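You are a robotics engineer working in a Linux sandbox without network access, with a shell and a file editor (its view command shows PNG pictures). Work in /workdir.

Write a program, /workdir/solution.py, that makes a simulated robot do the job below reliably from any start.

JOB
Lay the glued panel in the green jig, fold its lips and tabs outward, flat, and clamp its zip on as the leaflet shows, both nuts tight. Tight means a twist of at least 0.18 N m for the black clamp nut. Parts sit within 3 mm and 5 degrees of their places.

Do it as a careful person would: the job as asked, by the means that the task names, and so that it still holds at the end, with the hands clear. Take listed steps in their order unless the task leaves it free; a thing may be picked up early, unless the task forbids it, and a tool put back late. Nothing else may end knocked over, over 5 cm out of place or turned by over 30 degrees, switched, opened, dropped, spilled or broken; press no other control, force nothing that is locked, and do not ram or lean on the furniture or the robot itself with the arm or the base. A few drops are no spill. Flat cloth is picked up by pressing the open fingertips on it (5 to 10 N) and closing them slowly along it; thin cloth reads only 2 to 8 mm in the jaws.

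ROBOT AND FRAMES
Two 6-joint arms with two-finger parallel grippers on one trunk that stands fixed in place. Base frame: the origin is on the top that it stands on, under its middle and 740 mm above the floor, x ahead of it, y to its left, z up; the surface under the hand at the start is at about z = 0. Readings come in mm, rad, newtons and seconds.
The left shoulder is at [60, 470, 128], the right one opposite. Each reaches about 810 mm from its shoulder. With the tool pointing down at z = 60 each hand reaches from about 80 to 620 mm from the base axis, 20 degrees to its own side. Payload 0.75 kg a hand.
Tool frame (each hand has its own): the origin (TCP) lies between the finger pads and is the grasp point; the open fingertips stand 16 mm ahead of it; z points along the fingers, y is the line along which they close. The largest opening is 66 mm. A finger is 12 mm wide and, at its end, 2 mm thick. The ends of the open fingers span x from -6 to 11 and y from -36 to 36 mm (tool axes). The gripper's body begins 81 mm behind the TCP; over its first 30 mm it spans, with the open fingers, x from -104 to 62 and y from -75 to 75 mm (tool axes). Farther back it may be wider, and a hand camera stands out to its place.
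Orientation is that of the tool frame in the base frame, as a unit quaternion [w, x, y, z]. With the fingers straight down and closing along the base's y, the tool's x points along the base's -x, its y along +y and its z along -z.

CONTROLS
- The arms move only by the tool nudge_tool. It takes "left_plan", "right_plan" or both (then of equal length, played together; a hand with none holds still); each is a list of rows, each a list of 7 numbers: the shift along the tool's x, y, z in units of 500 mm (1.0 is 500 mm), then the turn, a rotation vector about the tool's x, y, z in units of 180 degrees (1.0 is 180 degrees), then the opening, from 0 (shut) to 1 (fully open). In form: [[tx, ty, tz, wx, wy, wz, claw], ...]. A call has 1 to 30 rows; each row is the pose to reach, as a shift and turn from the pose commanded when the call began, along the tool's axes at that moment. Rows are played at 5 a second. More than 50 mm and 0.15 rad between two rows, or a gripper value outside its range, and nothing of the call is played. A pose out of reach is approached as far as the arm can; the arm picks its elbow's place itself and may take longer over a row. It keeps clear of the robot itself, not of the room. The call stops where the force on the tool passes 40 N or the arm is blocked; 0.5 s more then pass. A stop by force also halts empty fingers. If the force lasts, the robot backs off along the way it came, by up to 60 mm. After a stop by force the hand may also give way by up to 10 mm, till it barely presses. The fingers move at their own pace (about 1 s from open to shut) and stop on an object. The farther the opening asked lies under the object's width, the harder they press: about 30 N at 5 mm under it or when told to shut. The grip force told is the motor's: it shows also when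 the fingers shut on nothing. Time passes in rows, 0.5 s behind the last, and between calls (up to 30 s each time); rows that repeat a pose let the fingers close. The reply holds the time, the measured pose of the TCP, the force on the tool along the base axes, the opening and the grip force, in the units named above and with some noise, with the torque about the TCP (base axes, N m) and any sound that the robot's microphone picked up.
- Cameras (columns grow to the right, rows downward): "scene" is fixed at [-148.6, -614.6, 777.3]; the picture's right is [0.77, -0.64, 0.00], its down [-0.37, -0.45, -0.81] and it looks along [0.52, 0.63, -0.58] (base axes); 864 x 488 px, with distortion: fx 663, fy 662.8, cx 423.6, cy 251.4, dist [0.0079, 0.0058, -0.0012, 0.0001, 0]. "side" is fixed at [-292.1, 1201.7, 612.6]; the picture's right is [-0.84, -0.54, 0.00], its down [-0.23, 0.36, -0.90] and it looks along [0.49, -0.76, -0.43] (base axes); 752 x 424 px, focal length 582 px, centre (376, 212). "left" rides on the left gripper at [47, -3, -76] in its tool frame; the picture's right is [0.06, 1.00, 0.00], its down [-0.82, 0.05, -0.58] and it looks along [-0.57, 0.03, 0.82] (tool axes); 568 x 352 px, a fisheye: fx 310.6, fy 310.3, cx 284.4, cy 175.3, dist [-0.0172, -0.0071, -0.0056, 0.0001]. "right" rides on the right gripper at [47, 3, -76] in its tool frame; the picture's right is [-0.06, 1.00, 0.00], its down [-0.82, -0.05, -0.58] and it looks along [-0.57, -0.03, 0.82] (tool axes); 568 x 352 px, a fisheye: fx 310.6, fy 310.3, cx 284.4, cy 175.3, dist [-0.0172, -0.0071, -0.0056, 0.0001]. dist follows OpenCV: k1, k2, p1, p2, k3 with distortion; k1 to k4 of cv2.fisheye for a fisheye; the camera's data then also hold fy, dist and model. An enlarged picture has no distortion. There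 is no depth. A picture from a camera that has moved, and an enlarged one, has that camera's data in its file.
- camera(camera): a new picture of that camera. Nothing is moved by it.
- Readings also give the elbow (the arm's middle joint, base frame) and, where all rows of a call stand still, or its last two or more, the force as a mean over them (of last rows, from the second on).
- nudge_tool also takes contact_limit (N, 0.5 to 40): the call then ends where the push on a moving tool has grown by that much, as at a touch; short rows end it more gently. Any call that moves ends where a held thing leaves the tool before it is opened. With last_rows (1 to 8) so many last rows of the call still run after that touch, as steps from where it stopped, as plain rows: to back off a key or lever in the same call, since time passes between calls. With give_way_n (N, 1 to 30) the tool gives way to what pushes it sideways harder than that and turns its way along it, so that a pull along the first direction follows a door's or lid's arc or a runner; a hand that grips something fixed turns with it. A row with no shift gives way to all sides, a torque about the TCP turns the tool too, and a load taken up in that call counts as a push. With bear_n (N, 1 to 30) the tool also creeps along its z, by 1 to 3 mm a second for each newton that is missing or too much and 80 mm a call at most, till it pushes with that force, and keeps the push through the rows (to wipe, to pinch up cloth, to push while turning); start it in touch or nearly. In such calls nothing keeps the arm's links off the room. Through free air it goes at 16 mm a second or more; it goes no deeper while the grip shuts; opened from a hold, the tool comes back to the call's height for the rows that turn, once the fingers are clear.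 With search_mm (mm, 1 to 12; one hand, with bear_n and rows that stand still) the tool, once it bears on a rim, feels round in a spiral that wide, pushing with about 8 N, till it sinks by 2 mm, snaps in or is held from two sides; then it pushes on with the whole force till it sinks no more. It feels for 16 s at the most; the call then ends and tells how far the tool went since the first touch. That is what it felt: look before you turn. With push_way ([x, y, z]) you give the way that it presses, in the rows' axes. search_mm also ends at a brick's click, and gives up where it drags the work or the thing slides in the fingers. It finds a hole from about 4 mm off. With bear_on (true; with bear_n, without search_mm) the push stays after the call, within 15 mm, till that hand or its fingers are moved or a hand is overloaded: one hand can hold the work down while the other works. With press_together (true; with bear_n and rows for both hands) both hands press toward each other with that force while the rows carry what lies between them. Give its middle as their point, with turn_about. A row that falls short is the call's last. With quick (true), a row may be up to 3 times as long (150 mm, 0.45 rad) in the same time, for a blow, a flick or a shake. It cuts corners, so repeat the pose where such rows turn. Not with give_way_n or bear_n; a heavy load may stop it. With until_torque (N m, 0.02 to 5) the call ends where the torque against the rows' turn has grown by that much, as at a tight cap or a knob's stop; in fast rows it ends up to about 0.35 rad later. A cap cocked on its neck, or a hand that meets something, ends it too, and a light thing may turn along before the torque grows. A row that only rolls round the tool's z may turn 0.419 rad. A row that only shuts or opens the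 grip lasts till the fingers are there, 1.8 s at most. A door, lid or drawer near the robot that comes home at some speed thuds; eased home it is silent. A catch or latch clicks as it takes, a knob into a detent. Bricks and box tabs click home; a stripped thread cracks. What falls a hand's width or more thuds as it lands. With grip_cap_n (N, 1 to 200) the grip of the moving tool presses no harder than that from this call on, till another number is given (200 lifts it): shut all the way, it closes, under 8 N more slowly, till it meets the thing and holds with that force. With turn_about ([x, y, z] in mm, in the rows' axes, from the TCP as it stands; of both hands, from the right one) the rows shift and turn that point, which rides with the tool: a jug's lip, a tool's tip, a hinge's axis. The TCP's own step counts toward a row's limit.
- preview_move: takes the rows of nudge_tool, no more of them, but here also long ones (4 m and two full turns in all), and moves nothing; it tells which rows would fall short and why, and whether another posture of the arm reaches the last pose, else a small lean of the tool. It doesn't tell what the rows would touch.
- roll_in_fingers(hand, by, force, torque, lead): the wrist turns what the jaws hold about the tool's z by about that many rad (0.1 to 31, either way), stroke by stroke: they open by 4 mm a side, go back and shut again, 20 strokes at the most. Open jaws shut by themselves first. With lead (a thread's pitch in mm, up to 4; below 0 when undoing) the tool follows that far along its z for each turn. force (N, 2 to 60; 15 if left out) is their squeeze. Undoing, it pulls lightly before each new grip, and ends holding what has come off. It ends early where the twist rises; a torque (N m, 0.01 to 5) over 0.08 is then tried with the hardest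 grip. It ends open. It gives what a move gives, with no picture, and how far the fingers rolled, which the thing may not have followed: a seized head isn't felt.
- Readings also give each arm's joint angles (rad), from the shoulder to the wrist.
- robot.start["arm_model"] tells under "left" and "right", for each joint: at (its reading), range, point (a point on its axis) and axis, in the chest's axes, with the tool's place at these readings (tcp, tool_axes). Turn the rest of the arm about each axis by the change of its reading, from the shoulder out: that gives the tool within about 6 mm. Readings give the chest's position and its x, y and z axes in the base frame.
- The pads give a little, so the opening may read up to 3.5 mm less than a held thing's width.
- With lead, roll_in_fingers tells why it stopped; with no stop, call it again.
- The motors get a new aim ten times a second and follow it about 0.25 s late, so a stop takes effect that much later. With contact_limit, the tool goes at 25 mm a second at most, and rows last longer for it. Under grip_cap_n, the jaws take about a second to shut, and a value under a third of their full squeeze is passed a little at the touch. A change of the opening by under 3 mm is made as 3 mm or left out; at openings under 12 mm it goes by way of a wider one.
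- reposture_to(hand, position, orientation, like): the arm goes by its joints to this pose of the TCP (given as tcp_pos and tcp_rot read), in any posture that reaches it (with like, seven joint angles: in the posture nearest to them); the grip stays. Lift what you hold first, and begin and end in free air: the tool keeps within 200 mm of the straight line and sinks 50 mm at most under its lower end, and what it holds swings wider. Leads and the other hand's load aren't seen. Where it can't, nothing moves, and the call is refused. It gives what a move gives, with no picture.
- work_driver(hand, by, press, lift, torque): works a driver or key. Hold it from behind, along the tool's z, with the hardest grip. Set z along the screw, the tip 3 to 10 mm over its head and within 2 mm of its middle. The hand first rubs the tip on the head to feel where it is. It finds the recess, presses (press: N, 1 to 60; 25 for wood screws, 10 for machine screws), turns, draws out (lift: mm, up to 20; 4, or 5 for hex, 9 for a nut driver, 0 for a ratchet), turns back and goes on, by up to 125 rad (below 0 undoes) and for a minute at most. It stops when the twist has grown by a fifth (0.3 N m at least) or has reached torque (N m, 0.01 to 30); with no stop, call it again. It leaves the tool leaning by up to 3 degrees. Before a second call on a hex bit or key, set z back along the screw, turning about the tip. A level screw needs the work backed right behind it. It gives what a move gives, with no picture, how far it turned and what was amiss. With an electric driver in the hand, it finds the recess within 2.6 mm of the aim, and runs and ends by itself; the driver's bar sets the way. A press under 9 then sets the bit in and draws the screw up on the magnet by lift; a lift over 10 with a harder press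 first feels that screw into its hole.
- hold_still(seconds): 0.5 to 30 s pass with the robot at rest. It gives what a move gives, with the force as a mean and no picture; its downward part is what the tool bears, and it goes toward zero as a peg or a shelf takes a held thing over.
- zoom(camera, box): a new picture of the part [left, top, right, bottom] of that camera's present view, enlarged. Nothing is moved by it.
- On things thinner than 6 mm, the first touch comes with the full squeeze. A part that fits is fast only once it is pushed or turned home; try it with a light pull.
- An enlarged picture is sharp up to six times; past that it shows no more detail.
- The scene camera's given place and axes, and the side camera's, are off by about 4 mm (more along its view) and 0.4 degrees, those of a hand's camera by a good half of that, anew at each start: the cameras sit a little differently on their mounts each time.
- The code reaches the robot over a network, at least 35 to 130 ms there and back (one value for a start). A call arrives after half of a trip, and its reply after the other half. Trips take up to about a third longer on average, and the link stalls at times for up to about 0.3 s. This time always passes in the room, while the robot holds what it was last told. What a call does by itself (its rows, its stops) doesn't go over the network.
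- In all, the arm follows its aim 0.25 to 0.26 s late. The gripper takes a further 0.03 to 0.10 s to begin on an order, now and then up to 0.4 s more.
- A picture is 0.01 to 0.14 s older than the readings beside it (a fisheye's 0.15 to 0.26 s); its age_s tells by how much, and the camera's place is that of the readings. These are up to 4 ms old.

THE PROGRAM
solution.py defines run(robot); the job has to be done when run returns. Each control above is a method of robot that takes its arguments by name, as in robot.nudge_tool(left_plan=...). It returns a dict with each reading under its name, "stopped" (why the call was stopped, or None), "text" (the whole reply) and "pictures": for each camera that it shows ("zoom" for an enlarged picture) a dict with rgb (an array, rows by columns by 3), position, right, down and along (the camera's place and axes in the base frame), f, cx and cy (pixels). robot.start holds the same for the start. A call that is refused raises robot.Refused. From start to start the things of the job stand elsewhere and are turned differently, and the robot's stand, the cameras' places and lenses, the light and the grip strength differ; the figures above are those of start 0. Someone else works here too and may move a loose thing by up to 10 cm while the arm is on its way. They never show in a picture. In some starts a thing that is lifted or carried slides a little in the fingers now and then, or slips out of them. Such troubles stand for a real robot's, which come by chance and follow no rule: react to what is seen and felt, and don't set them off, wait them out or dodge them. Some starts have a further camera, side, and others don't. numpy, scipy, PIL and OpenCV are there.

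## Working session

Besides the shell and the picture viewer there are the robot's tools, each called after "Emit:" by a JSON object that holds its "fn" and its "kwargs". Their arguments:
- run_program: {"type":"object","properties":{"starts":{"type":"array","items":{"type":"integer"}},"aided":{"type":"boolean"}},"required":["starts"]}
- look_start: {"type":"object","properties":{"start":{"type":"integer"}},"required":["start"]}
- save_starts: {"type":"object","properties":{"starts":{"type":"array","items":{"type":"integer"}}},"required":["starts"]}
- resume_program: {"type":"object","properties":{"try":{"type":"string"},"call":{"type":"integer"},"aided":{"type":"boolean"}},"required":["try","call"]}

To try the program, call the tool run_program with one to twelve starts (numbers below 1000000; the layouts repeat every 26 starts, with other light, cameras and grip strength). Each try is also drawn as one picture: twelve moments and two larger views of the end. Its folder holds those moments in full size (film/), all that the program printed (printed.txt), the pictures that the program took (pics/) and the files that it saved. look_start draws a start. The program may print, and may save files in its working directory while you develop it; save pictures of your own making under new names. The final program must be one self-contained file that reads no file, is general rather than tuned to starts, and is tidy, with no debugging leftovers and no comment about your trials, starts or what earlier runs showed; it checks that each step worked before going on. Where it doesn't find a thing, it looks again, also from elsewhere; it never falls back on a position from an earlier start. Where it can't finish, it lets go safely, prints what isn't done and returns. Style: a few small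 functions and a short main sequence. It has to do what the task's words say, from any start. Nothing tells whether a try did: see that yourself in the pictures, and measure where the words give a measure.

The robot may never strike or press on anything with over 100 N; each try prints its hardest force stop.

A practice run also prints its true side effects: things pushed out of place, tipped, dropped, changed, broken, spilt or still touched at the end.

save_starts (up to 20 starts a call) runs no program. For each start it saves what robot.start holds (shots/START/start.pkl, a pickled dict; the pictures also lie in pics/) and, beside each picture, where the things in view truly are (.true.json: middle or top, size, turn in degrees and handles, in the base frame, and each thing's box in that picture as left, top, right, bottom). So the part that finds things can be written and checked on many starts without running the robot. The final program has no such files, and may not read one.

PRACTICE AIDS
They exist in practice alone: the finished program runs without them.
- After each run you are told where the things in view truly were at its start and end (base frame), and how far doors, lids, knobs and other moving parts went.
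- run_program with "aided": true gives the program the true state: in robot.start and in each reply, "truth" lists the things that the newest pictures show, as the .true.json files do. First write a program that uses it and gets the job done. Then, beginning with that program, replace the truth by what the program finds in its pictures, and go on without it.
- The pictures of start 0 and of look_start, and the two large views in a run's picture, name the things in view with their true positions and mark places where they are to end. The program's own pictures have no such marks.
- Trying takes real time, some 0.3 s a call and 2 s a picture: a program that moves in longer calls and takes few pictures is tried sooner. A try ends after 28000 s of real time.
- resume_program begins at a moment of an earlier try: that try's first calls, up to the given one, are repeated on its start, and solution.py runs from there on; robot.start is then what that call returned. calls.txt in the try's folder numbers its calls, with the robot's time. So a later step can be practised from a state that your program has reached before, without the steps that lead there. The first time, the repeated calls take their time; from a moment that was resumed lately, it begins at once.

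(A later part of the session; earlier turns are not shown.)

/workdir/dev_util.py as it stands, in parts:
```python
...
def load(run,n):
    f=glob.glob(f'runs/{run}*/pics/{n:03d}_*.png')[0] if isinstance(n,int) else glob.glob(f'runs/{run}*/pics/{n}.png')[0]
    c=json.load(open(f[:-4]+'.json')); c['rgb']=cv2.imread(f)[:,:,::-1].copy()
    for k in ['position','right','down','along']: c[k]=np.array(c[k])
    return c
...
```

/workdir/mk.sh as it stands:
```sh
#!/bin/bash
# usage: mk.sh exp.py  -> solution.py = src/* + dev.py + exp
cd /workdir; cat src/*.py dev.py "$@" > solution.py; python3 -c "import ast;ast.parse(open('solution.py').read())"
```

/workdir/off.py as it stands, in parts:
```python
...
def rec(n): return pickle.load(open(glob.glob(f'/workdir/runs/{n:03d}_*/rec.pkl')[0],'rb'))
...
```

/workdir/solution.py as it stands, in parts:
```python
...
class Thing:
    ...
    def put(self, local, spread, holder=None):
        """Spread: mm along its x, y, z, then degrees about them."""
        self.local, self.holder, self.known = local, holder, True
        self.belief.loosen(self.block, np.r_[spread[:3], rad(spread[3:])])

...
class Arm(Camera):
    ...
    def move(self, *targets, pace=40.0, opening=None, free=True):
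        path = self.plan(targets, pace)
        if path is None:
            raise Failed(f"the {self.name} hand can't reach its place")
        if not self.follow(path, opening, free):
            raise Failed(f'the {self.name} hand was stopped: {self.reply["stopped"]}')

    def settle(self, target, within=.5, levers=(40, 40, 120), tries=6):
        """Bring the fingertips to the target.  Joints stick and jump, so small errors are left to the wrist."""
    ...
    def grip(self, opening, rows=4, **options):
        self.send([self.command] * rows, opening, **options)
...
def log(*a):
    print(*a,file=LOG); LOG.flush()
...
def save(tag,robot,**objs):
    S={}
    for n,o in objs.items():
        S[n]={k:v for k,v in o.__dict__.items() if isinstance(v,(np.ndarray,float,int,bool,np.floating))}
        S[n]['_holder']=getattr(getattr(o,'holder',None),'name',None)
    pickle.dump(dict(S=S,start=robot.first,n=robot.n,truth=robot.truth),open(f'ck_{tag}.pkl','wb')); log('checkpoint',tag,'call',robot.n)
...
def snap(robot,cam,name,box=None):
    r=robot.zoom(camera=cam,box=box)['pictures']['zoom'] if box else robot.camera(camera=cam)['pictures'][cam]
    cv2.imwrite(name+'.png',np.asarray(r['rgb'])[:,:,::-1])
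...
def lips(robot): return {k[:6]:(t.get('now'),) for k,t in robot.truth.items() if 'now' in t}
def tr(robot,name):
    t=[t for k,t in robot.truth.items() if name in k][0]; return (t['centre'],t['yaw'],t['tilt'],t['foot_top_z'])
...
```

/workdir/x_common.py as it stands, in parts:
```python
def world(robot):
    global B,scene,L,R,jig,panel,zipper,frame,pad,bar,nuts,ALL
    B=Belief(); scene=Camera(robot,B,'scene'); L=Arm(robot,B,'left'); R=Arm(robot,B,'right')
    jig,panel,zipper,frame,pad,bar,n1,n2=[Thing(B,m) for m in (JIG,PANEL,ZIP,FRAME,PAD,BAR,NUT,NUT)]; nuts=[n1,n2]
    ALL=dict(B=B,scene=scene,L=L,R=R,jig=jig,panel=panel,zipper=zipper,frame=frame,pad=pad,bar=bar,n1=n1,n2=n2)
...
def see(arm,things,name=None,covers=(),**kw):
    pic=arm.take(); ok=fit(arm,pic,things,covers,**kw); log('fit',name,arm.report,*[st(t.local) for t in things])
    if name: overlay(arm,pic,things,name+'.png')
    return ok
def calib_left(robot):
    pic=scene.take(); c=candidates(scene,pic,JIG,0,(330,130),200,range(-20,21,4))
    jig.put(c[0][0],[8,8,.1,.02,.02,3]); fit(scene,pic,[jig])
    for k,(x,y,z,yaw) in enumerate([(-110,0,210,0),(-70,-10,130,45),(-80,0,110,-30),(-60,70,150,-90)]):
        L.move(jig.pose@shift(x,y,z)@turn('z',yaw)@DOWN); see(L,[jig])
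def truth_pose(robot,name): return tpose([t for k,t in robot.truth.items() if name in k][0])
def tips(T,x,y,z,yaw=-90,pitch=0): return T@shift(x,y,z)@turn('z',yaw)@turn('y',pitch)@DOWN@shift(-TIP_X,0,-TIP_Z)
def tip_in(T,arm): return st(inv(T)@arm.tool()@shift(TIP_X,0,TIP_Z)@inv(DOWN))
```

```bash
cd /workdir && cat src/c_vision.py
```

```text
# ---------------------------------------------------------------- pictures

class Picture:
    """One picture with its lens.  Camera axes: x right, y down, z along the view."""

    def __init__(self, data):
        self.lens = {k: v for k, v in data.items() if k != 'rgb'}
        self.told = pose(np.c_[data['right'], data['down'], data['along']], data['position'])
        self.rgb = cv2.GaussianBlur(np.asarray(data['rgb'], np.float32), (0, 0), .6)
        self.size = np.array(self.rgb.shape[1::-1])
        self.tones, self.maps = None, {}

    def project(self, points):
        lens, (x, y, z) = self.lens, np.moveaxis(points, -1, 0)
        k, r = lens.get('dist', np.zeros(5)), np.maximum(np.hypot(x, y), 1e-9)
        if lens.get('model') == 'fisheye':
            t = np.minimum(np.arctan2(r, z), 1.4)
            s = t * (1 + k[0] * t ** 2 + k[1] * t ** 4 + k[2] * t ** 6 + k[3] * t ** 8) / r
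            a, b = x * s, y * s
        else:
            a, b = x / np.maximum(z, .2 * r), y / np.maximum(z, .2 * r)
            r2 = np.minimum(a * a + b * b, 1)
            s = 1 + k[0] * r2 + k[1] * r2 ** 2 + k[4] * r2 ** 3
            a, b = (a * s + 2 * k[2] * a * b + k[3] * (r2 + 2 * a * a),
                    b * s + 2 * k[3] * a * b + k[2] * (r2 + 2 * b * b))
        return np.stack([lens['cx'] + lens['f'] * a, lens['cy'] + lens.get('fy', lens['f']) * b], -1)

    def rays(self, pixels):
        """Approximate directions of view."""
        a, b = np.moveaxis((pixels - (self.lens['cx'], self.lens['cy'])) / self.lens['f'], -1, 0)
        if self.lens.get('model') != 'fisheye':
            return np.stack([a, b, np.ones_like(a)], -1)
        r, k = np.maximum(np.hypot(a, b), 1e-9), self.lens['dist']
        t = r / (1 + k[0] * r ** 2 + k[1] * r ** 4 + k[2] * r ** 6)
        return np.stack([a * np.sin(t) / r, b * np.sin(t) / r, np.cos(t)], -1)

    @staticmethod
    def sample(image, pixels):
        pixels = pixels.astype(np.float32)
        return cv2.remap(image, pixels[..., 0], pixels[..., 1], cv2.INTER_LINEAR)

    def table_colour(self):
        """The commonest bright colour on the table's plane."""
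        grid = np.mgrid[100:560:8, -350:520:8, 0:1].reshape(3, -1).T
        pixels = self.project(apply(inv(self.told), grid))
        colours = self.sample(self.rgb, pixels[None, ((pixels > 1) & (pixels < self.size - 2)).all(1)])[0] + 1
        colours = colours[colours.mean(1) > .7 * np.percentile(colours.mean(1), 85)]
        hues = np.log(colours[:, [0, 2]] / colours[:, [1]])
        near = norm(hues[:, None] - hues[None, ::3], axis=2) < .03
        return np.median(colours[::3][near[near.sum(1).argmax()]], 0)

    def balance(self, table):
        scaled = (self.rgb + 6) / (table + 6).astype(np.float32)
        red, green, blue = np.moveaxis(np.log(scaled), -1, 0)
        self.tones = (np.log(scaled.mean(2)), red - green, blue - green)

    def colour(self, name):
        if name not in self.maps:
            self.maps[name] = COLOURS[name](*self.tones).astype(np.float32)
        return self.maps[name]

    def clear_of(self, solids, margin=1.5):
        """1 where none of the solids (pose in camera axes, hull planes) is in view."""
        grid = np.stack(np.meshgrid(np.arange(1.5, self.size[0], 4), np.arange(1.5, self.size[1], 4)), -1)
        rays, clear = self.rays(grid), np.ones(grid.shape[:2], np.float32)
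        for T, planes in solids:
            rate = rays @ (T[:3, :3] @ planes[:, :3].T)
            reach = -(planes[:, :3] @ inv(T)[:3, 3] + planes[:, 3] - margin) / np.where(rate == 0, 1e-9, rate)
            clear[np.where(rate < 0, reach, 0).max(-1) < np.where(rate >= 0, reach, np.inf).min(-1)] = 0
        return cv2.resize(cv2.erode(clear, None), tuple(self.size), interpolation=cv2.INTER_NEAREST)

    def find_edges(self, outline, pixels, normals, reach, clear):
        """Along each normal, the strongest edge with the outline's colour on its inner side only."""
        steps = np.arange(-np.ceil(reach.max()) - 3, np.ceil(reach.max()) + 3.1, .5)
        lines = pixels[:, None] + steps[:, None] * normals[:, None]
        along = (normals[:, ::-1] * (1, -1))[:, None]

        def profile(image):
            return sum(self.sample(image, lines + k * along) for k in (-1, 0, 1)) / 3

        rgb, colour, free = profile(self.rgb), profile(self.colour(outline.colour)), profile(clear) > .99
        slope = norm(rgb[:, 7:-5] - rgb[:, 5:-7], axis=2)
        score = slope * np.clip(colour[:, 1:-11] - colour[:, 11:-1] - .3, 0, .5) * 2 * free[:, :-12] * free[:, 12:]
        if outline.beyond:
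            score *= profile(self.colour(outline.beyond))[:, 11:-1]
        steps = steps[6:-6]
        score *= (slope >= np.roll(slope, 1, 1)) & (slope >= np.roll(slope, -1, 1)) & (abs(steps) <= reach[:, None])
        score *= np.exp(-.5 * (steps / reach[:, None]) ** 2)
        i, j = np.arange(len(score)), score[:, 1:-1].argmax(1) + 1
        before, peak, after = slope[i, j - 1], slope[i, j], slope[i, j + 1]
        offsets = steps[j] + np.clip(.25 * (before - after) / (before - 2 * peak + after - 1e-6), -.25, .25)
        middle = len(steps) // 2
        return offsets, score[i, j] > 2.5, free[:, middle] & free[:, middle + 12]


# ---------------------------------------------------------------- what the robot believes

class Belief:
    """Joint covariance of the small errors of everything that is estimated; each part owns a block of it."""

    def __init__(self):
        self.parts, self.cov = [], np.zeros((0, 0))

    def add(self, part, spread):
        start = len(self.cov)
        self.cov = np.pad(self.cov, (0, len(spread)))
        part.block = np.arange(start, len(self.cov))
        self.parts.append(part)
        self.loosen(part.block, spread)

    def loosen(self, block, spread, keep=0.0):
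        """Keep only a share of what is known about a block."""
        self.cov[block, :] *= keep
        self.cov[:, block] *= keep
        self.cov[block, block] += (1 - keep ** 2) * np.square(spread)

    def correct(self, step):
        for part in self.parts:
            part.correct(step[part.block])


class Thing:
    """A thing's pose: in the base frame, or in the tool frame of the hand that holds it."""

    def __init__(self, belief, model):
        self.belief, self.model, self.name = belief, model, model.name
        self.local, self.holder, self.known = np.eye(4), None, False
        belief.add(self, np.zeros(6))

    @property
    def pose(self):
        return self.holder.tool() @ self.local if self.holder else self.local

    def put(self, local, spread, holder=None):
        """Spread: mm along its x, y, z, then degrees about them."""
        self.local, self.holder, self.known = local, holder, True
        self.belief.loosen(self.block, np.r_[spread[:3], rad(spread[3:])])

    def correct(self, step):
        self.local = self.local @ from_step(step)


class Camera:
    """A fixed camera; its mounting error is estimated."""

    def __init__(self, robot, belief, name):
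        self.robot, self.belief, self.name = robot, belief, name
        self.mount, self.table = np.eye(4), Picture(robot.start['pictures'][name]).table_colour()
        belief.add(self, self.first_spread())

    def first_spread(self):
        return np.r_[4, 4, 7, rad([.4, .4, .4])]

    def correct(self, step):
        self.mount = self.mount @ from_step(step)

    def take(self):
        picture = Picture(self.robot.camera(camera=self.name)['pictures'][self.name])
        picture.balance(self.table)
        return picture

    def eye(self, picture):
        return picture.told @ self.mount

    def blockers(self):
        return []

    def sensitivity(self, picture, thing):
        """How the errors move a thing in the camera's axes."""
        rates = np.zeros((6, len(self.belief.cov)))
        rates[:, self.block[:6]] = -np.eye(6)
        rates[:, thing.block] = adjoint(inv(self.eye(picture)) @ thing.pose)
        return rates


def match_edges(camera, picture, thing, clear, cov, widest):
    """The thing's edges as found in the picture: offsets from the model (px), their rates, and which were found."""
    T, rates = inv(camera.eye(picture)) @ thing.pose, camera.sensitivity(picture, thing)
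    matches = []
    for outline in thing.model.outlines:
        points = apply(T, outline.seen_from(inv(T)[:3, 3]))
        pixels = picture.project(points)
        slopes = np.stack([picture.project(points + .1 * e) - pixels for e in np.eye(3)], -1) / .1
        ways = np.einsum('nij,nj->ni', slopes, outline.ways @ T[:3, :3].T)
        normals = ways[:, ::-1] * (-1, 1) / (norm(ways, axis=1, keepdims=True) + 1e-9)
        inside = ((pixels > -widest) & (pixels < picture.size + widest)).all(1) & (points[:, 2] > 10)
        if inside.any():
            pull = np.einsum('ni,nij->nj', normals, slopes)[inside]
            rows = np.c_[pull, np.cross(points[inside], pull)] @ rates
            reach = np.clip(3 * np.sqrt(abs(((rows @ cov) * rows).sum(1))) + .4 * widest, 2.5, widest)
            matches.append((rows, *picture.find_edges(outline, pixels[inside], normals[inside], reach, clear)))
    if not matches:
        return np.zeros((0, len(cov))), np.zeros(0), np.zeros(0, bool), np.zeros(0, bool)
    return [np.concatenate(column) for column in zip(*matches)]


def fit(camera, picture, things, covers=(), first_step=None, least=.45, widest=30):
    """Update the belief so that the things' models lie on the picture's edges; undone unless every thing fits.

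    Each thing may be hidden by the fingers, by the things after it and by the covers."""
    belief = camera.belief
    total = np.zeros(len(belief.cov)) if first_step is None else first_step.copy()
    belief.correct(total)
    eye = inv(camera.eye(picture))
    solids = [(eye @ t.pose, t.model.hull) for t in list(things) + list(covers)]
    fingers = picture.clear_of([(eye @ T, planes) for T, planes in camera.blockers()])
    clears = [fingers * picture.clear_of(solids[k + 1:]) for k in range(len(things))]
    for reach in [r for r in (30, 22, 16, 11, 8, 6, 4, 3, 2.5, 2.5) if r <= widest]:
        matches = [match_edges(camera, picture, t, c, belief.cov, reach) for t, c in zip(things, clears)]
        rows, offsets, found, _ = [np.concatenate(column) for column in zip(*matches)]
        rows, offsets, step = rows[found], offsets[found], np.zeros(len(total))
        for scale in (reach / 2, reach / 4, reach / 5):
            weights = 1 / (1 + ((offsets - rows @ step) / scale) ** 2) / max(reach / 3, 1) ** 2
            system = np.eye(len(total)) + belief.cov @ (rows.T * weights) @ rows
            step = np.linalg.solve(system, belief.cov @ (rows.T * weights) @ (offsets + rows @ total)) - total
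        belief.correct(step)
        total += step
    hits = [(found & (abs(offsets - rows @ step) < 1)).sum() for rows, offsets, found, _ in matches]
    shares = [n / max(m[3].sum(), 1) for n, m in zip(hits, matches)]
    surprise = total @ np.linalg.solve(belief.cov + 1e-10 * np.eye(len(total)), total)
    good = min(hits) >= 8 and min(shares) >= least and surprise < 60
    camera.report = (hits, np.round(shares, 2), round(surprise, 1), good)
    if good:
        cov = np.linalg.solve(system, belief.cov)
        belief.cov = (cov + cov.T) / 2
    else:
        belief.correct(-total)
    return good


def candidates(camera, picture, model, z, centre, radius, yaws, count=3):
    """Poses at height z, within a radius of a centre, at which the picture shows the model's colour and outline."""
    cell = 1.0 if model is NUT else 2.5
    half = int((abs(model.corners).max() * 1.3 + 14) / cell)
    span = np.arange(-int(radius / cell) - half, int(radius / cell) + half + 1) * cell
    xs, ys = np.meshgrid(centre[0] + span, centre[1] + span)
    eye = inv(camera.eye(picture))
    pixels = picture.project(apply(eye, np.stack([xs, ys, np.full_like(xs, z + model.height * .6)], -1)))
    clear = picture.sample(picture.clear_of([(eye @ T, planes) for T, planes in camera.blockers()]), pixels)
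    votes = (2 * picture.sample(picture.colour(model.colour), pixels) - 1) * clear
    best, best_yaw = np.full(xs.shape, -9.0), np.zeros(xs.shape)
    for yaw in yaws:
        body = np.zeros((2 * half + 1,) * 2, np.uint8)
        for outline, value in ((model.corners, 1), (model.hole, 0)):
            if outline is not None:
                corners = (apply(turn('z', yaw), lifted(outline, 0))[:, :2] / cell + half) * 16
                cv2.fillPoly(body, [corners.astype(np.int32)], value, shift=4)
        grown = cv2.dilate(body, cv2.getStructuringElement(cv2.MORPH_ELLIPSE, (2 * int(12 / cell) + 1,) * 2)) - body
        score = cv2.filter2D(votes, -1, body / body.sum() - grown / grown.sum(), borderType=cv2.BORDER_CONSTANT) / 2
        best_yaw[score > best] = yaw
        best = np.maximum(best, score)
    best[np.hypot(xs - centre[0], ys - centre[1]) > radius] = -9
    poses = []
    while len(poses) < count and best.max() > .25:
        k = np.unravel_index(best.argmax(), best.shape)
        poses.append((shift(xs[k], ys[k], z) @ turn('z', best_yaw[k]), best[k]))
        best[np.hypot(xs - xs[k], ys - ys[k]) < 26] = -9
    return poses
```

```bash
cd /workdir && cat src/d_arm.py dev.py x_common.py e3.py
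```

```text
# ---------------------------------------------------------------- arms

DOWN = turn('y', 180)
JOINTS = [0, 1, 3, 4, 5, 6]                           # the readings' third joint doesn't exist on these arms
LOOSE = rad([.05, .08, .1, .1, .15, .1])              # part of the joints' error that changes with the posture
MAX_OPENING = 66.0


class Arm(Camera):
    """An arm with its hand camera.  Poses are those of the true tool, with the joints' offsets taken into account."""

    def __init__(self, robot, belief, name):
        super().__init__(robot, belief, name)
        model = robot.start['arm_model'][name]
        self.axes = np.array(model['axis'])[JOINTS]
        self.axes /= norm(self.axes, axis=1, keepdims=True)
        self.pivots = np.array(model['point'])[JOINTS] + robot.start['chest position']
        self.home = np.array(model['at'])[JOINTS]
        self.home_tool = pose(np.array(model['tool_axes']).T, np.add(model['tcp'], robot.start['chest position']))
        self.limits = np.array(model['range'])[JOINTS]
        self.offsets, self.loose = np.zeros(6), np.zeros(6)
        self.bias = np.zeros(6)
        self.opening = MAX_OPENING
        self.read(robot.start)
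        self.command, self.pictured = self.joints, self.joints
        self.on_tool = inv(self.forward(self.joints)[0]) @ Picture(robot.start['pictures'][name]).told

    def first_spread(self):
        return np.r_[2, 2, 2, rad([.25] * 3), rad([1.5, 1.2, 1.2, 2.5, 2, 2.5]), LOOSE]

    def correct(self, step):
        super().correct(step[:6])
        self.offsets, self.loose = self.offsets + step[6:12], self.loose + step[12:]

    def forward(self, joints):
        """The tool's pose and each joint's twist in the base frame."""
        T, twists = np.eye(4), []
        for axis, pivot, angle in zip(self.axes, self.pivots, joints - self.home):
            way = T[:3, :3] @ axis
            twists.append(np.r_[np.cross(apply(T, pivot), way), way])
            T = T @ shift(*pivot) @ from_step(np.r_[0, 0, 0, axis * angle]) @ shift(*-pivot)
        return T @ self.home_tool, np.array(twists).T

    def inverse(self, target, joints):
        for _ in range(40):
            T, twists = self.forward(joints)
            step = np.linalg.solve(adjoint(inv(T)) @ twists, to_step(inv(T) @ target))
            joints = joints + step * min(1, .3 / (abs(step).max() + 1e-12))
            if abs(step).max() < 1e-4:
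                return joints
        return None

    def read(self, reply):
        """The joint angles are told coarsely; the tool's pose refines them."""
        w, x, y, z = reply[self.name + '_tcp_rot']
        told = pose(Rotation.from_quat([x, y, z, w]).as_matrix(), reply[self.name + '_tcp_pos'])
        joints = np.array(reply[self.name + '_joint angles'])[JOINTS]
        T, twists = self.forward(joints)
        weights = np.r_[[rad(.5)] * 3, [1] * 3]
        rows = weights[:, None] * (adjoint(inv(T)) @ twists)
        self.joints = joints + np.linalg.solve(rows.T @ rows + np.eye(6), rows.T @ (weights * to_step(inv(T) @ told)))
        self.width = reply[self.name + '_gripper_width']
        self.force = np.array(reply[self.name + '_contact_force'])
        self.reply = reply

    def error(self):
        return self.offsets + self.loose

    def tool(self):
        return self.forward(self.joints + self.error())[0]

    def take(self):
        keep = np.exp(-norm(self.joints - self.pictured) / .3 - .05)
        self.belief.loosen(self.block[12:], LOOSE, keep)
        self.loose, self.pictured = self.loose * keep, self.joints
        picture = super().take()
        self.joints = self.inverse(picture.told @ inv(self.on_tool), self.joints)
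        return picture

    def eye(self, picture):
        return self.tool() @ self.on_tool @ self.mount

    def blockers(self):
        return [(self.tool() @ np.diag([1, s, 1, 1]) @ shift(y=self.width / 2), FINGER) for s in (1, -1)]

    def sensitivity(self, picture, thing):
        rates = super().sensitivity(picture, thing)
        if thing.holder is not self:
            twists = adjoint(inv(self.eye(picture))) @ self.forward(self.joints + self.error())[1]
            rates[:, self.block[6:]] = -np.c_[twists, twists]
        return rates

    def plan(self, targets, pace=40.0, start=None):
        """Joint readings along straight lines through the targets, one for each row; None if out of reach."""
        joints = (self.joints if start is None else start) + self.error()
        T, path = self.forward(joints)[0], []
        for target in targets:
            step = to_step(inv(T) @ target)
            count = int(np.ceil(max(norm(step[:3]) / pace, norm(step[3:]) / min(.11, pace / 100), 1e-6)))
            for k in range(1, count + 1):
                joints = self.inverse(between(T, target, k / count), joints)
                if joints is None or not self.allows(joints - self.error()):
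                    return None
                path.append(joints - self.error())
            T = target
        return path

    def allows(self, joints):
        return (joints > self.limits[:, 0] + .05).all() and (joints < self.limits[:, 1] - .05).all()

    def friction(self, joints):
        """The command that holds these angles without strain, and how far each joint trails it either way."""
        reach = norm((self.forward(joints)[0][:3, 3] - self.pivots[0])[:2])
        return joints + self.bias - rad([0, .003 * reach - .6, 0, 0, 0, 0]), rad([.13, .5 + .0012 * reach, .42, .17, .22, .2])

    def send(self, commands, opening=None, **options):
        """Play rows of joint commands.  False if the call was stopped."""
        self.opening = self.opening if opening is None else opening
        claw = float(np.clip(self.opening / MAX_OPENING, 0, 1))
        aims = [self.forward(self.command)[0]]
        for command in commands:
            last, T = aims[-1], self.forward(command)[0]
            step = to_step(inv(last) @ T)
            count = int(max(norm(step[:3]) / 48, norm(step[3:]) / .145)) + 1
            aims += [between(last, T, k / count) for k in range(1, count + 1)]
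        for k in range(0, len(aims) - 1, 30):
            rows = [to_step(inv(aims[k]) @ T) / (500, 500, 500, np.pi, np.pi, np.pi) for T in aims[k + 1:k + 31]]
            self.read(self.robot.nudge_tool(**{self.name + '_plan': [[*row.tolist(), claw] for row in rows]}, **options))
            if self.reply['stopped']:
                self.command = self.joints
                return False
        self.command = commands[-1]
        return True

    def follow(self, path, opening=None, free=True, **options):
        """Go through joint readings, leading each joint by its friction.  In free air, learn from where it ends."""
        start, commands = self.joints, []
        lead = self.command - self.friction(start)[0]
        for last, joints in zip([start] + path, path):
            middle, play = self.friction(joints)
            lead = np.clip(lead + (joints - last) * play / rad(.04), -play, play)
            commands.append(middle + lead)
        done = self.send(commands + [commands[-1], commands[-1], middle] * free, opening, **options)
        if done and free:
            self.bias += (joints - self.joints) * (abs(lead) >= play) * (.8 if norm(joints - start) > .1 else .4)
        return done

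    def move(self, *targets, pace=40.0, opening=None, free=True):
        path = self.plan(targets, pace)
        if path is None:
            raise Failed(f"the {self.name} hand can't reach its place")
        if not self.follow(path, opening, free):
            raise Failed(f'the {self.name} hand was stopped: {self.reply["stopped"]}')

    def settle(self, target, within=.5, levers=(40, 40, 120), tries=6):
        """Bring the fingertips to the target.  Joints stick and jump, so small errors are left to the wrist."""
        weights = np.r_[1, 1, .4, levers]
        for _ in range(tries):
            T, twists = self.forward(self.joints + self.error())
            tip = inv(T @ shift(z=TIP_Z))
            miss, rates = to_step(tip @ target @ shift(z=TIP_Z)), adjoint(tip) @ twists
            if norm(weights * miss) < within:
                break
            used = (abs(np.linalg.solve(rates, miss)) > rad(.2)) | (np.arange(6) > 2)
            step = np.zeros(6)
            step[used] = np.linalg.lstsq(weights[:, None] * rates[:, used], weights * miss, rcond=None)[0]
            step[abs(step) < rad(.05)] = 0
            if not step.any() or not self.follow([self.joints + step]):
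                break

    def grip(self, opening, rows=4, **options):
        self.send([self.command] * rows, opening, **options)
# ---- dev helpers (not in final)
import pickle, json, time
np.set_printoptions(precision=2, suppress=True, linewidth=170)
LOG=open('log.txt','a')
def log(*a):
    print(*a,file=LOG); LOG.flush()
def overlay(camera,picture,things,name,sc=2):
    im=cv2.resize(np.clip(picture.rgb[:,:,::-1],0,255).astype(np.uint8),None,fx=sc,fy=sc,interpolation=cv2.INTER_CUBIC)
    for t in things:
        T=inv(camera.eye(picture))@t.pose
        for o in t.model.outlines:
            P=apply(T,o.seen_from(inv(T)[:3,3]))
            for u,v in (picture.project(P[P[:,2]>5])+.5)*sc-.5:
                if abs(u)<5000 and abs(v)<5000: cv2.circle(im,(int(u*16),int(v*16)),16,(255,0,255),-1,cv2.LINE_AA,4)
    if name: cv2.imwrite(name,im)
    return im
def truth_of(reply,name): return [t for t in reply.get('truth',[]) if name in t['name']]
def tpose(t): return shift(t['centre'][0],t['centre'][1],t['foot_top_z'][0])@turn('z',t['yaw']+90)
def st(T):
    s=to_step(T); return np.r_[s[:3],np.degrees(s[3:])]
class Rec:
    """robot proxy: counts calls, keeps the replies"""
    def __init__(s,robot): s.r=robot; s.first=s.start=robot.start; s.Refused=robot.Refused; s.n=0; s.calls=[]; s.truth={t["name"]:t for t in robot.start.get("truth",[])}
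    def __getattr__(s,k):
        f=getattr(s.r,k)
        def g(**kw):
            r=f(**kw); s.n+=1; s.calls.append((k,kw,r)); s.last=r
            for t in r.get('truth',[]): s.truth[t['name']]=t
            return r
        return g
    def dump(s): pickle.dump(dict(start=s.start,calls=s.calls),open('rec.pkl','wb'))
def run(robot):
    robot=Rec(robot)
    try: main(robot)
    finally: robot.dump()
def save(tag,robot,**objs):
    S={}
    for n,o in objs.items():
        S[n]={k:v for k,v in o.__dict__.items() if isinstance(v,(np.ndarray,float,int,bool,np.floating))}
        S[n]['_holder']=getattr(getattr(o,'holder',None),'name',None)
    pickle.dump(dict(S=S,start=robot.first,n=robot.n,truth=robot.truth),open(f'ck_{tag}.pkl','wb')); log('checkpoint',tag,'call',robot.n)
def restore_start(robot,path):
    import glob
    D=pickle.load(open(glob.glob('/workdir/runs/'+path)[0],'rb')); robot.now=robot.start; robot.start=robot.first=D['start']; robot.n=D['n']; robot.truth=D['truth']; return D['S']
def restore(S,**objs):
    arms={o.name:o for o in objs.values() if isinstance(o,Arm)}
    for n,o in objs.items():
        if n not in S: continue
        h=S[n].pop('_holder'); o.__dict__.update(S[n])
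        if isinstance(o,Thing): o.holder=arms.get(h)
def snap(robot,cam,name,box=None):
    r=robot.zoom(camera=cam,box=box)['pictures']['zoom'] if box else robot.camera(camera=cam)['pictures'][cam]
    cv2.imwrite(name+'.png',np.asarray(r['rgb'])[:,:,::-1])
def zoom_on(robot,cam,P,half,name):
    pic=Picture(robot.start['pictures'][cam]); T=inv(pic.told); u,v=pic.project(apply(T,np.array(P,float))); r=half*pic.lens['f']/apply(T,np.array(P,float))[2]
    W,H=pic.size; snap(robot,cam,name,[int(max(u-r,0)),int(max(v-r*.6,0)),int(min(u+r,W)),int(min(v+r*.6,H))])
def lips(robot): return {k[:6]:(t.get('now'),) for k,t in robot.truth.items() if 'now' in t}
def tr(robot,name):
    t=[t for k,t in robot.truth.items() if name in k][0]; return (t['centre'],t['yaw'],t['tilt'],t['foot_top_z'])
def world(robot):
    global B,scene,L,R,jig,panel,zipper,frame,pad,bar,nuts,ALL
    B=Belief(); scene=Camera(robot,B,'scene'); L=Arm(robot,B,'left'); R=Arm(robot,B,'right')
    jig,panel,zipper,frame,pad,bar,n1,n2=[Thing(B,m) for m in (JIG,PANEL,ZIP,FRAME,PAD,BAR,NUT,NUT)]; nuts=[n1,n2]
    ALL=dict(B=B,scene=scene,L=L,R=R,jig=jig,panel=panel,zipper=zipper,frame=frame,pad=pad,bar=bar,n1=n1,n2=n2)
def resume(robot,path):
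    S=restore_start(robot,path); world(robot); restore(S,**ALL); L.read(robot.now); R.read(robot.now)
def see(arm,things,name=None,covers=(),**kw):
    pic=arm.take(); ok=fit(arm,pic,things,covers,**kw); log('fit',name,arm.report,*[st(t.local) for t in things])
    if name: overlay(arm,pic,things,name+'.png')
    return ok
def calib_left(robot):
    pic=scene.take(); c=candidates(scene,pic,JIG,0,(330,130),200,range(-20,21,4))
    jig.put(c[0][0],[8,8,.1,.02,.02,3]); fit(scene,pic,[jig])
    for k,(x,y,z,yaw) in enumerate([(-110,0,210,0),(-70,-10,130,45),(-80,0,110,-30),(-60,70,150,-90)]):
        L.move(jig.pose@shift(x,y,z)@turn('z',yaw)@DOWN); see(L,[jig])
def truth_pose(robot,name): return tpose([t for k,t in robot.truth.items() if name in k][0])
def tips(T,x,y,z,yaw=-90,pitch=0): return T@shift(x,y,z)@turn('z',yaw)@turn('y',pitch)@DOWN@shift(-TIP_X,0,-TIP_Z)
def tip_in(T,arm): return st(inv(T)@arm.tool()@shift(TIP_X,0,TIP_Z)@inv(DOWN))
def main(robot):
    resume(robot,'022*/ck_b.pkl')
    def at(z): return panel.pose@shift(52.,0,z)@turn('z',-90)@DOWN@shift(-TIP_X,0,-TIP_Z)
    def rep(tag): log(tag,L.reply['t'],L.width,L.reply['left_grip_force'],lips(robot),tr(robot,'purse'),tip_in(panel.pose,L)[:3])
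    L.grip(0,10,grip_cap_n=12); rep('grip')
    for z in (7,15,20,25,30,35,40,50,60):
        L.move(at(z),pace=3); rep(z)
    L.read(robot.hold_still(seconds=10)); rep('hold');  zoom_on(robot,'side',apply(panel.pose,(45,0,62)),40,f'side1')
    L.move(jig.pose@shift(-30.5,0,70)@inv(panel.pose)@at(0),pace=20); snap(robot,'left','z3'); rep('jig')
    save('c',robot,**ALL)
```

View /workdir/start0/pics/000_scene.png

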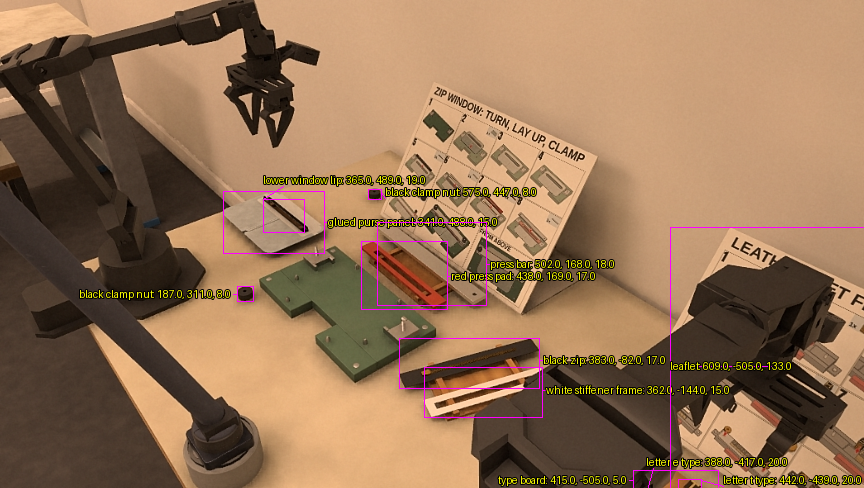

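```bash
cd /workdir && ls runs | tail -30 && ls runs/024* && cat runs/024*/log.txt && cat runs/024*/calls.txt | tail -20 && ls v | head -80
```

```text
001_start0
003_start12
004_start4
005_start4
006_start4
007_start0
007_start3
007_start4
008_start4
009_start4
010_start4
011_start4
012_start4
013_start4
014_start4
015_start4
016_start4
017_start4
018_start4
019_start4
020_start4
021_start4
022_start4
023_start4
024_start4
calls.txt
film
film.png
log.txt
pics
printed.txt
rec.pkl
solution.py
grip 45.4 33.0 10.8 {'upper ': (67.9,), 'second': (68.0,), 'lower ': (68.0,), 'first ': (68.0,)} ([231.0, 416.0, 15.0], -99.0, 0, [14.0, 16.0]) [51.89  0.55 -2.01]
7 48.2 32.8 11.4 {'upper ': (4.9,), 'second': (68.0,), 'lower ': (68.0,), 'first ': (68.0,)} ([231.0, 415.0, 24.0], -99.0, 0, [24.0, 25.0]) [51.97 -0.55  7.39]
15 50.0 32.8 11.2 {'upper ': (4.9,), 'second': (68.0,), 'lower ': (68.0,), 'first ': (68.0,)} ([231.0, 416.0, 32.0], -99.0, 0, [31.0, 34.0]) [51.79 -0.03 15.74]
20 51.6 32.8 11.2 {'upper ': (4.7,), 'second': (68.0,), 'lower ': (68.0,), 'first ': (68.0,)} ([230.0, 416.0, 35.0], -99.0, 1, [34.0, 36.0]) [51.61  0.21 18.53]
25 53.7 32.8 11.3 {'upper ': (1.7,), 'second': (68.0,), 'lower ': (68.0,), 'first ': (68.0,)} ([231.0, 416.0, 38.0], -98.0, 3, [34.0, 43.0]) [51.73  0.26 24.77]
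14 24.3 s nudge_tool
15 24.4 s camera
16 27.8 s nudge_tool
17 27.9 s camera
18 29.4 s nudge_tool
19 31.2 s nudge_tool
20 32.7 s nudge_tool
21 34.1 s nudge_tool
22 35.5 s nudge_tool
23 36.9 s nudge_tool
24 38.4 s nudge_tool
25 39.8 s nudge_tool
26 42.0 s nudge_tool
27 42.2 s camera
28 45.4 s nudge_tool
29 48.2 s nudge_tool
30 50.0 s nudge_tool
31 51.6 s nudge_tool
32 53.7 s nudge_tool
33 55.5 s nudge_tool
c0.png
c3.png
c4.png
m.png
m1.png
m2.png
m3.png
```

View /workdir/runs/024_start4/film.png

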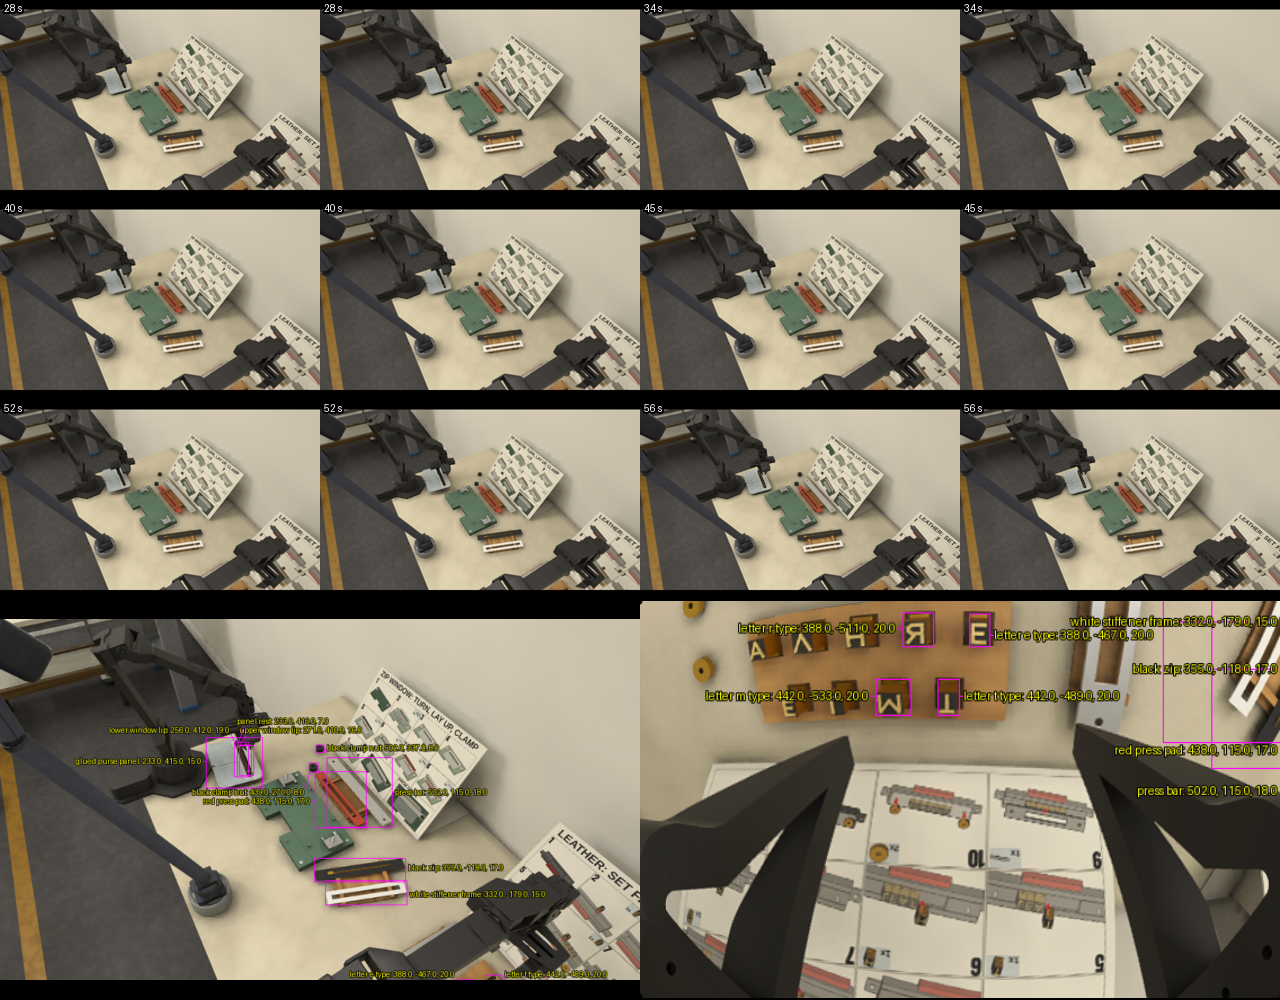

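```bash
cd /workdir && cat runs/024*/printed.txt | tail -20; cat dev_util.py mv.py off.py; python3 -c "
import pickle
D=pickle.load(open('runs/024_start4/rec.pkl','rb'))
for k,kw,r in D['calls']: print(k, r['text'][:700]); print()
" | tail -60; ls runs/022*/ runs/009*/ runs/009*/pics pics | head -120
```

```text
Traceback (most recent call last):
  File "solution.py", line 657, in run
    try: main(robot)
         ~~~~^^^^^^^
  File "solution.py", line 708, in main
    L.move(at(z),pace=3); rep(z)
    ~~~~~~^^^^^^^^^^^^^^
  File "solution.py", line 604, in move
    raise Failed(f'the {self.name} hand was stopped: {self.reply["stopped"]}')
<run_path>.Failed: the left hand was stopped: stopped in row 5 (left hand): the held thing left the tool; the commanded pose is now the measured one
import numpy as np, cv2, pickle, json, glob
def montage(ims, cols, scale=1.0):
    ims=[cv2.resize(i,None,fx=scale,fy=scale,interpolation=cv2.INTER_AREA if scale<1 else cv2.INTER_CUBIC) for i in ims]
    h=max(i.shape[0] for i in ims); w=max(i.shape[1] for i in ims)
    rows=(len(ims)+cols-1)//cols
    out=np.zeros((rows*h,cols*w,3),np.uint8)
    for k,i in enumerate(ims):
        out[(k//cols)*h:(k//cols)*h+i.shape[0],(k%cols)*w:(k%cols)*w+i.shape[1]]=i
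    return out
np.set_printoptions(precision=2, suppress=True, linewidth=170)
def load(run,n):
    f=glob.glob(f'runs/{run}*/pics/{n:03d}_*.png')[0] if isinstance(n,int) else glob.glob(f'runs/{run}*/pics/{n}.png')[0]
    c=json.load(open(f[:-4]+'.json')); c['rgb']=cv2.imread(f)[:,:,::-1].copy()
    for k in ['position','right','down','along']: c[k]=np.array(c[k])
    return c
def ray(c,u,v):
    d=c['along']+c['right']*(u-c['cx'])/c['f']+c['down']*(v-c['cy'])/c.get('fy',c['f']); return d/np.linalg.norm(d)
def onz(c,u,v,z):
    d=ray(c,u,v); return c['position']+d*(z-c['position'][2])/d[2]
def tri(obs):
    A=np.zeros((3,3));b=np.zeros(3)
    for c,u,v in obs:
        d=ray(c,u,v); M=np.eye(3)-np.outer(d,d); A+=M; b+=M@c['position']
    return np.linalg.solve(A,b)
import sys
from dev_util import *
run=glob.glob(f'runs/{int(sys.argv[1]):03d}_*')[0]; cols=int(sys.argv[2]); h=int(sys.argv[3])
ims=[]
for n in sys.argv[4:]:
    for f in sorted(glob.glob(f'{run}/{n}.png')):
        i=cv2.imread(f); i=cv2.resize(i,None,fx=h/i.shape[0],fy=h/i.shape[0],interpolation=cv2.INTER_AREA if h<i.shape[0] else cv2.INTER_CUBIC)
        cv2.putText(i,f.split('/')[-1][:-4],(4,14),0,.5,(0,0,255),1); ims.append(i)
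cv2.imwrite('v/m.png',montage(ims,cols))
# offline helper: load src
import glob,pickle,os
for f in sorted(glob.glob('/workdir/src/*.py')): exec(compile(open(f).read(),f,'exec'))
np.set_printoptions(precision=2, suppress=True, linewidth=190)
def st(T):
    s=to_step(T); return np.r_[s[:3],np.degrees(s[3:])]
def rec(n): return pickle.load(open(glob.glob(f'/workdir/runs/{n:03d}_*/rec.pkl')[0],'rb'))
class Fake:
    def __init__(s,start): s.start=start
nudge_tool t: 51.6
left_tcp_pos: [283.6, 408.0, 48.4]
left_tcp_rot: [-0.01, 0.759, 0.651, 0.011]
left_contact_force: [2.1, -1.6, -5.7]
left_wrist_torque: [-0.03, -0.39, -0.05]
left_gripper_width: 32.8
left_grip_force: 11.2
left_joint angles: [0.295, -0.204, 0.0, 2.443, -0.038, 0.908, -1.405]
left_elbow: [57.0, 471.1, 434.1]
right_tcp_pos: [396.1, -469.5, 204.2]
right_tcp_rot: [-0.003, 0.001, 1.0, 0.0]
right_contact_force: [-0.3, -1.2, -0.4]
right_wrist_torque: [0.0, -0.04, 0.03]
right_gripper_width: 66.1
right_grip_force: 0.0
right_joint angles: [0.002, -0.068, 0.0, 1.731, 0.0, 1.489, 0.002]
right_elbow: [98.9, -469.9, 431.0]
left joints allow a turn about the tool's z of: [1.571, -4.363]
chest positio

nudge_tool t: 53.7
left_tcp_pos: [283.9, 408.2, 54.6]
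left_tcp_rot: [-0.012, 0.758, 0.652, 0.009]
left_contact_force: [1.7, -0.3, -2.8]
left_wrist_torque: [-0.06, -0.06, 0.05]
left_gripper_width: 32.8
left_grip_force: 11.3
left_joint angles: [0.295, -0.216, 0.0, 2.428, -0.037, 0.941, -1.405]
left_elbow: [54.0, 472.0, 434.0]
right_tcp_pos: [396.1, -469.4, 204.3]
right_tcp_rot: [-0.003, 0.001, 1.0, 0.0]
right_contact_force: [-1.0, 0.2, -0.3]
right_wrist_torque: [0.01, -0.02, 0.03]
right_gripper_width: 66.1
right_grip_force: 0.1
right_joint angles: [0.002, -0.068, 0.0, 1.731, 0.0, 1.489, 0.002]
right_elbow: [98.9, -469.9, 431.0]
left joints allow a turn about the tool's z of: [1.571, -4.363]
chest positio

nudge_tool t: 55.5
left_tcp_pos: [284.6, 408.1, 61.5]
left_tcp_rot: [-0.01, 0.759, 0.651, 0.013]
left_contact_force: [-2.0, 0.0, -0.9]
left_wrist_torque: [-0.06, -0.34, -0.01]
left_gripper_width: 9.8
left_grip_force: 0.1
left_joint angles: [0.297, -0.236, 0.0, 2.419, -0.04, 0.962, -1.405]
left_elbow: [49.1, 474.1, 434.0]
right_tcp_pos: [396.1, -469.4, 204.3]
right_tcp_rot: [-0.003, 0.001, 1.0, 0.0]
right_contact_force: [1.0, -0.9, -0.3]
right_wrist_torque: [0.03, -0.09, 0.0]
right_gripper_width: 66.1
right_grip_force: 0.1
right_joint angles: [0.002, -0.068, 0.0, 1.731, 0.0, 1.489, 0.002]
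right_elbow: [98.9, -469.9, 431.0]
left joints allow a turn about the tool's z of: [1.571, -4.363]
chest position: [

pics:

runs/009_start4/:
calls.txt
film
film.png
log.txt
o0.png
o1.png
o2.png
o3.png
pics
printed.txt
r0.png
r1.png
r2.png
rec.pkl
solution.py

runs/009_start4/pics:
000_left.json
000_left.png
000_right.json
000_right.png
000_scene.json
000_scene.png
000_side.json
000_side.png
002_scene.json
002_scene.png
004_left.json
004_left.png
007_left.json
007_left.png
010_left.json
010_left.png
012_left.json
012_left.png
052_left.json
052_left.png
054_left.json
054_left.png
056_left.json
056_left.png
059_left.json
059_left.png
061_left.json
061_left.png
063_left.json
063_left.png
066_left.json
066_left.png
068_left.json
068_left.png
070_left.json
070_left.png
073_left.json
073_left.png
075_left.json
075_left.png
077_left.json
077_left.png
079_left.json
079_left.png
082_left.json
082_left.png
084_left.json
084_left.png
087_left.json
087_left.png
089_left.json
089_left.png
091_left.json
091_left.png
093_left.json
093_left.png
097_right.json
097_right.png
099_right.json
099_right.png
102_right.json
102_right.png
104_right.json
104_right.png
106_right.json
106_right.png
108_right.json
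108_right.png
111_right.json
111_right.png
113_right.json
113_right.png
115_right.json
115_right.png
117_right.json
117_right.png

runs/022_start4/:
calls.txt
ck_b.pkl
film
film.png
log.txt
pics
printed.txt
rec.pkl
side0.png
solution.py
z1.png
z2.png
```

```bash
cd /workdir && cat runs/022*/solution.py | tail -22 && cat runs/022*/log.txt && cat > e3.py <<'EOF'
def main(robot):
    world(robot); calib_left(robot)
    panel.put(truth_pose(robot,'purse'),[5,5,.2,.1,.1,3])
    for v in [(-50,0,170,0),(20,70,140,-90),(30.5,0,30,-90)]:
        L.move(tips(panel.pose,*v)); see(L,[panel])
    def rep(tag): log(tag,L.reply['t'],L.width,L.reply['left_grip_force'],lips(robot),tr(robot,'purse'),tip_in(panel.pose,L)[:3])
    L.move(tips(panel.pose,52.5,0,11),pace=10,opening=41); L.settle(tips(panel.pose,52.5,0,11)); rep('above')
    L.move(tips(panel.pose,52.5,0,-3),pace=4); rep('down'); snap(robot,'left','z1')
    save('b',robot,**ALL)
    L.grip(0,10,grip_cap_n=6); rep('grip')
    for z in (7,15,25,35,50,60):
        L.move(tips(panel.pose,52.5,0,z),pace=3); rep(z)
    snap(robot,'left','z2')
    L.move(tips(jig.pose,22,0,70),pace=20); snap(robot,'left','z3'); rep('jig')
    save('c',robot,**ALL)
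EOF
./mk.sh x_common.py e3.py
```

```text
def calib_left(robot):
    pic=scene.take(); c=candidates(scene,pic,JIG,0,(330,130),200,range(-20,21,4))
    jig.put(c[0][0],[8,8,.1,.02,.02,3]); fit(scene,pic,[jig])
    for k,(x,y,z,yaw) in enumerate([(-110,0,210,0),(-70,-10,130,45),(-80,0,110,-30),(-60,70,150,-90)]):
        L.move(jig.pose@shift(x,y,z)@turn('z',yaw)@DOWN); see(L,[jig])
def truth_pose(robot,name): return tpose([t for k,t in robot.truth.items() if name in k][0])
def tips(T,x,y,z,yaw=-90,pitch=0): return T@shift(x,y,z)@turn('z',yaw)@turn('y',pitch)@DOWN@shift(-TIP_X,0,-TIP_Z)
def tip_in(T,arm): return st(inv(T)@arm.tool()@shift(TIP_X,0,TIP_Z)@inv(DOWN))
def main(robot):
    resume(robot,'015*/ck_a.pkl')
    def at(z): return panel.pose@shift(52.5,0,z)@turn('z',-90)@DOWN@shift(-TIP_X,0,-TIP_Z)
    def rep(tag): log(tag,L.reply['t'],L.width,L.reply['left_grip_force'],lips(robot),tr(robot,'purse'),tip_in(panel.pose,L)[:3])
    L.move(at(20),opening=41); L.grip(41,6)
    L.settle(at(10)); rep('a')
    L.move(at(-3),pace=3); rep('down'); snap(robot,'left','z1')
    save('b',robot,**ALL)
    L.grip(0,10,grip_cap_n=6); rep('grip'); snap(robot,'left','z2')
    L.move(at(7),pace=3); rep('7'); zoom_on(robot,'side',apply(panel.pose,(45,0,10)),40,f'side0')
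    L.move(at(45),pace=5); rep('45')
    L.read(robot.hold_still(seconds=20)); rep('hold');  zoom_on(robot,'side',apply(panel.pose,(45,0,48)),40,f'side1')
    L.move(jig.pose@shift(-30.5,0,70)@inv(panel.pose)@at(0)); snap(robot,'left','z3'); rep('jig')
    save('c',robot,**ALL)
a 39.8 40.6 0.0 {'upper ': (68.0,), 'second': (68.0,), 'lower ': (68.0,), 'first ': (68.0,)} ([232.0, 416.0, 15.0], -99.0, 0, [14.0, 15.0]) [52.97  0.21 10.19]
down 42.0 40.6 0.1 {'upper ': (68.0,), 'second': (68.0,), 'lower ': (68.0,), 'first ': (68.0,)} ([232.0, 416.0, 15.0], -99.0, 0, [14.0, 15.0]) [50.88  0.67 -2.46]
checkpoint b call 27
grip 45.4 33.6 3.7 {'upper ': (67.9,), 'second': (68.0,), 'lower ': (68.0,), 'first ': (68.0,)} ([231.0, 416.0, 15.0], -99.0, 0, [14.0, 16.0]) [51.9   0.4  -2.23]
7 47.6 33.6 3.4 {'upper ': (67.9,), 'second': (68.0,), 'lower ': (68.0,), 'first ': (68.0,)} ([231.0, 415.0, 24.0], -99.0, 0, [23.0, 25.0]) [51.95 -0.5   6.85]
```

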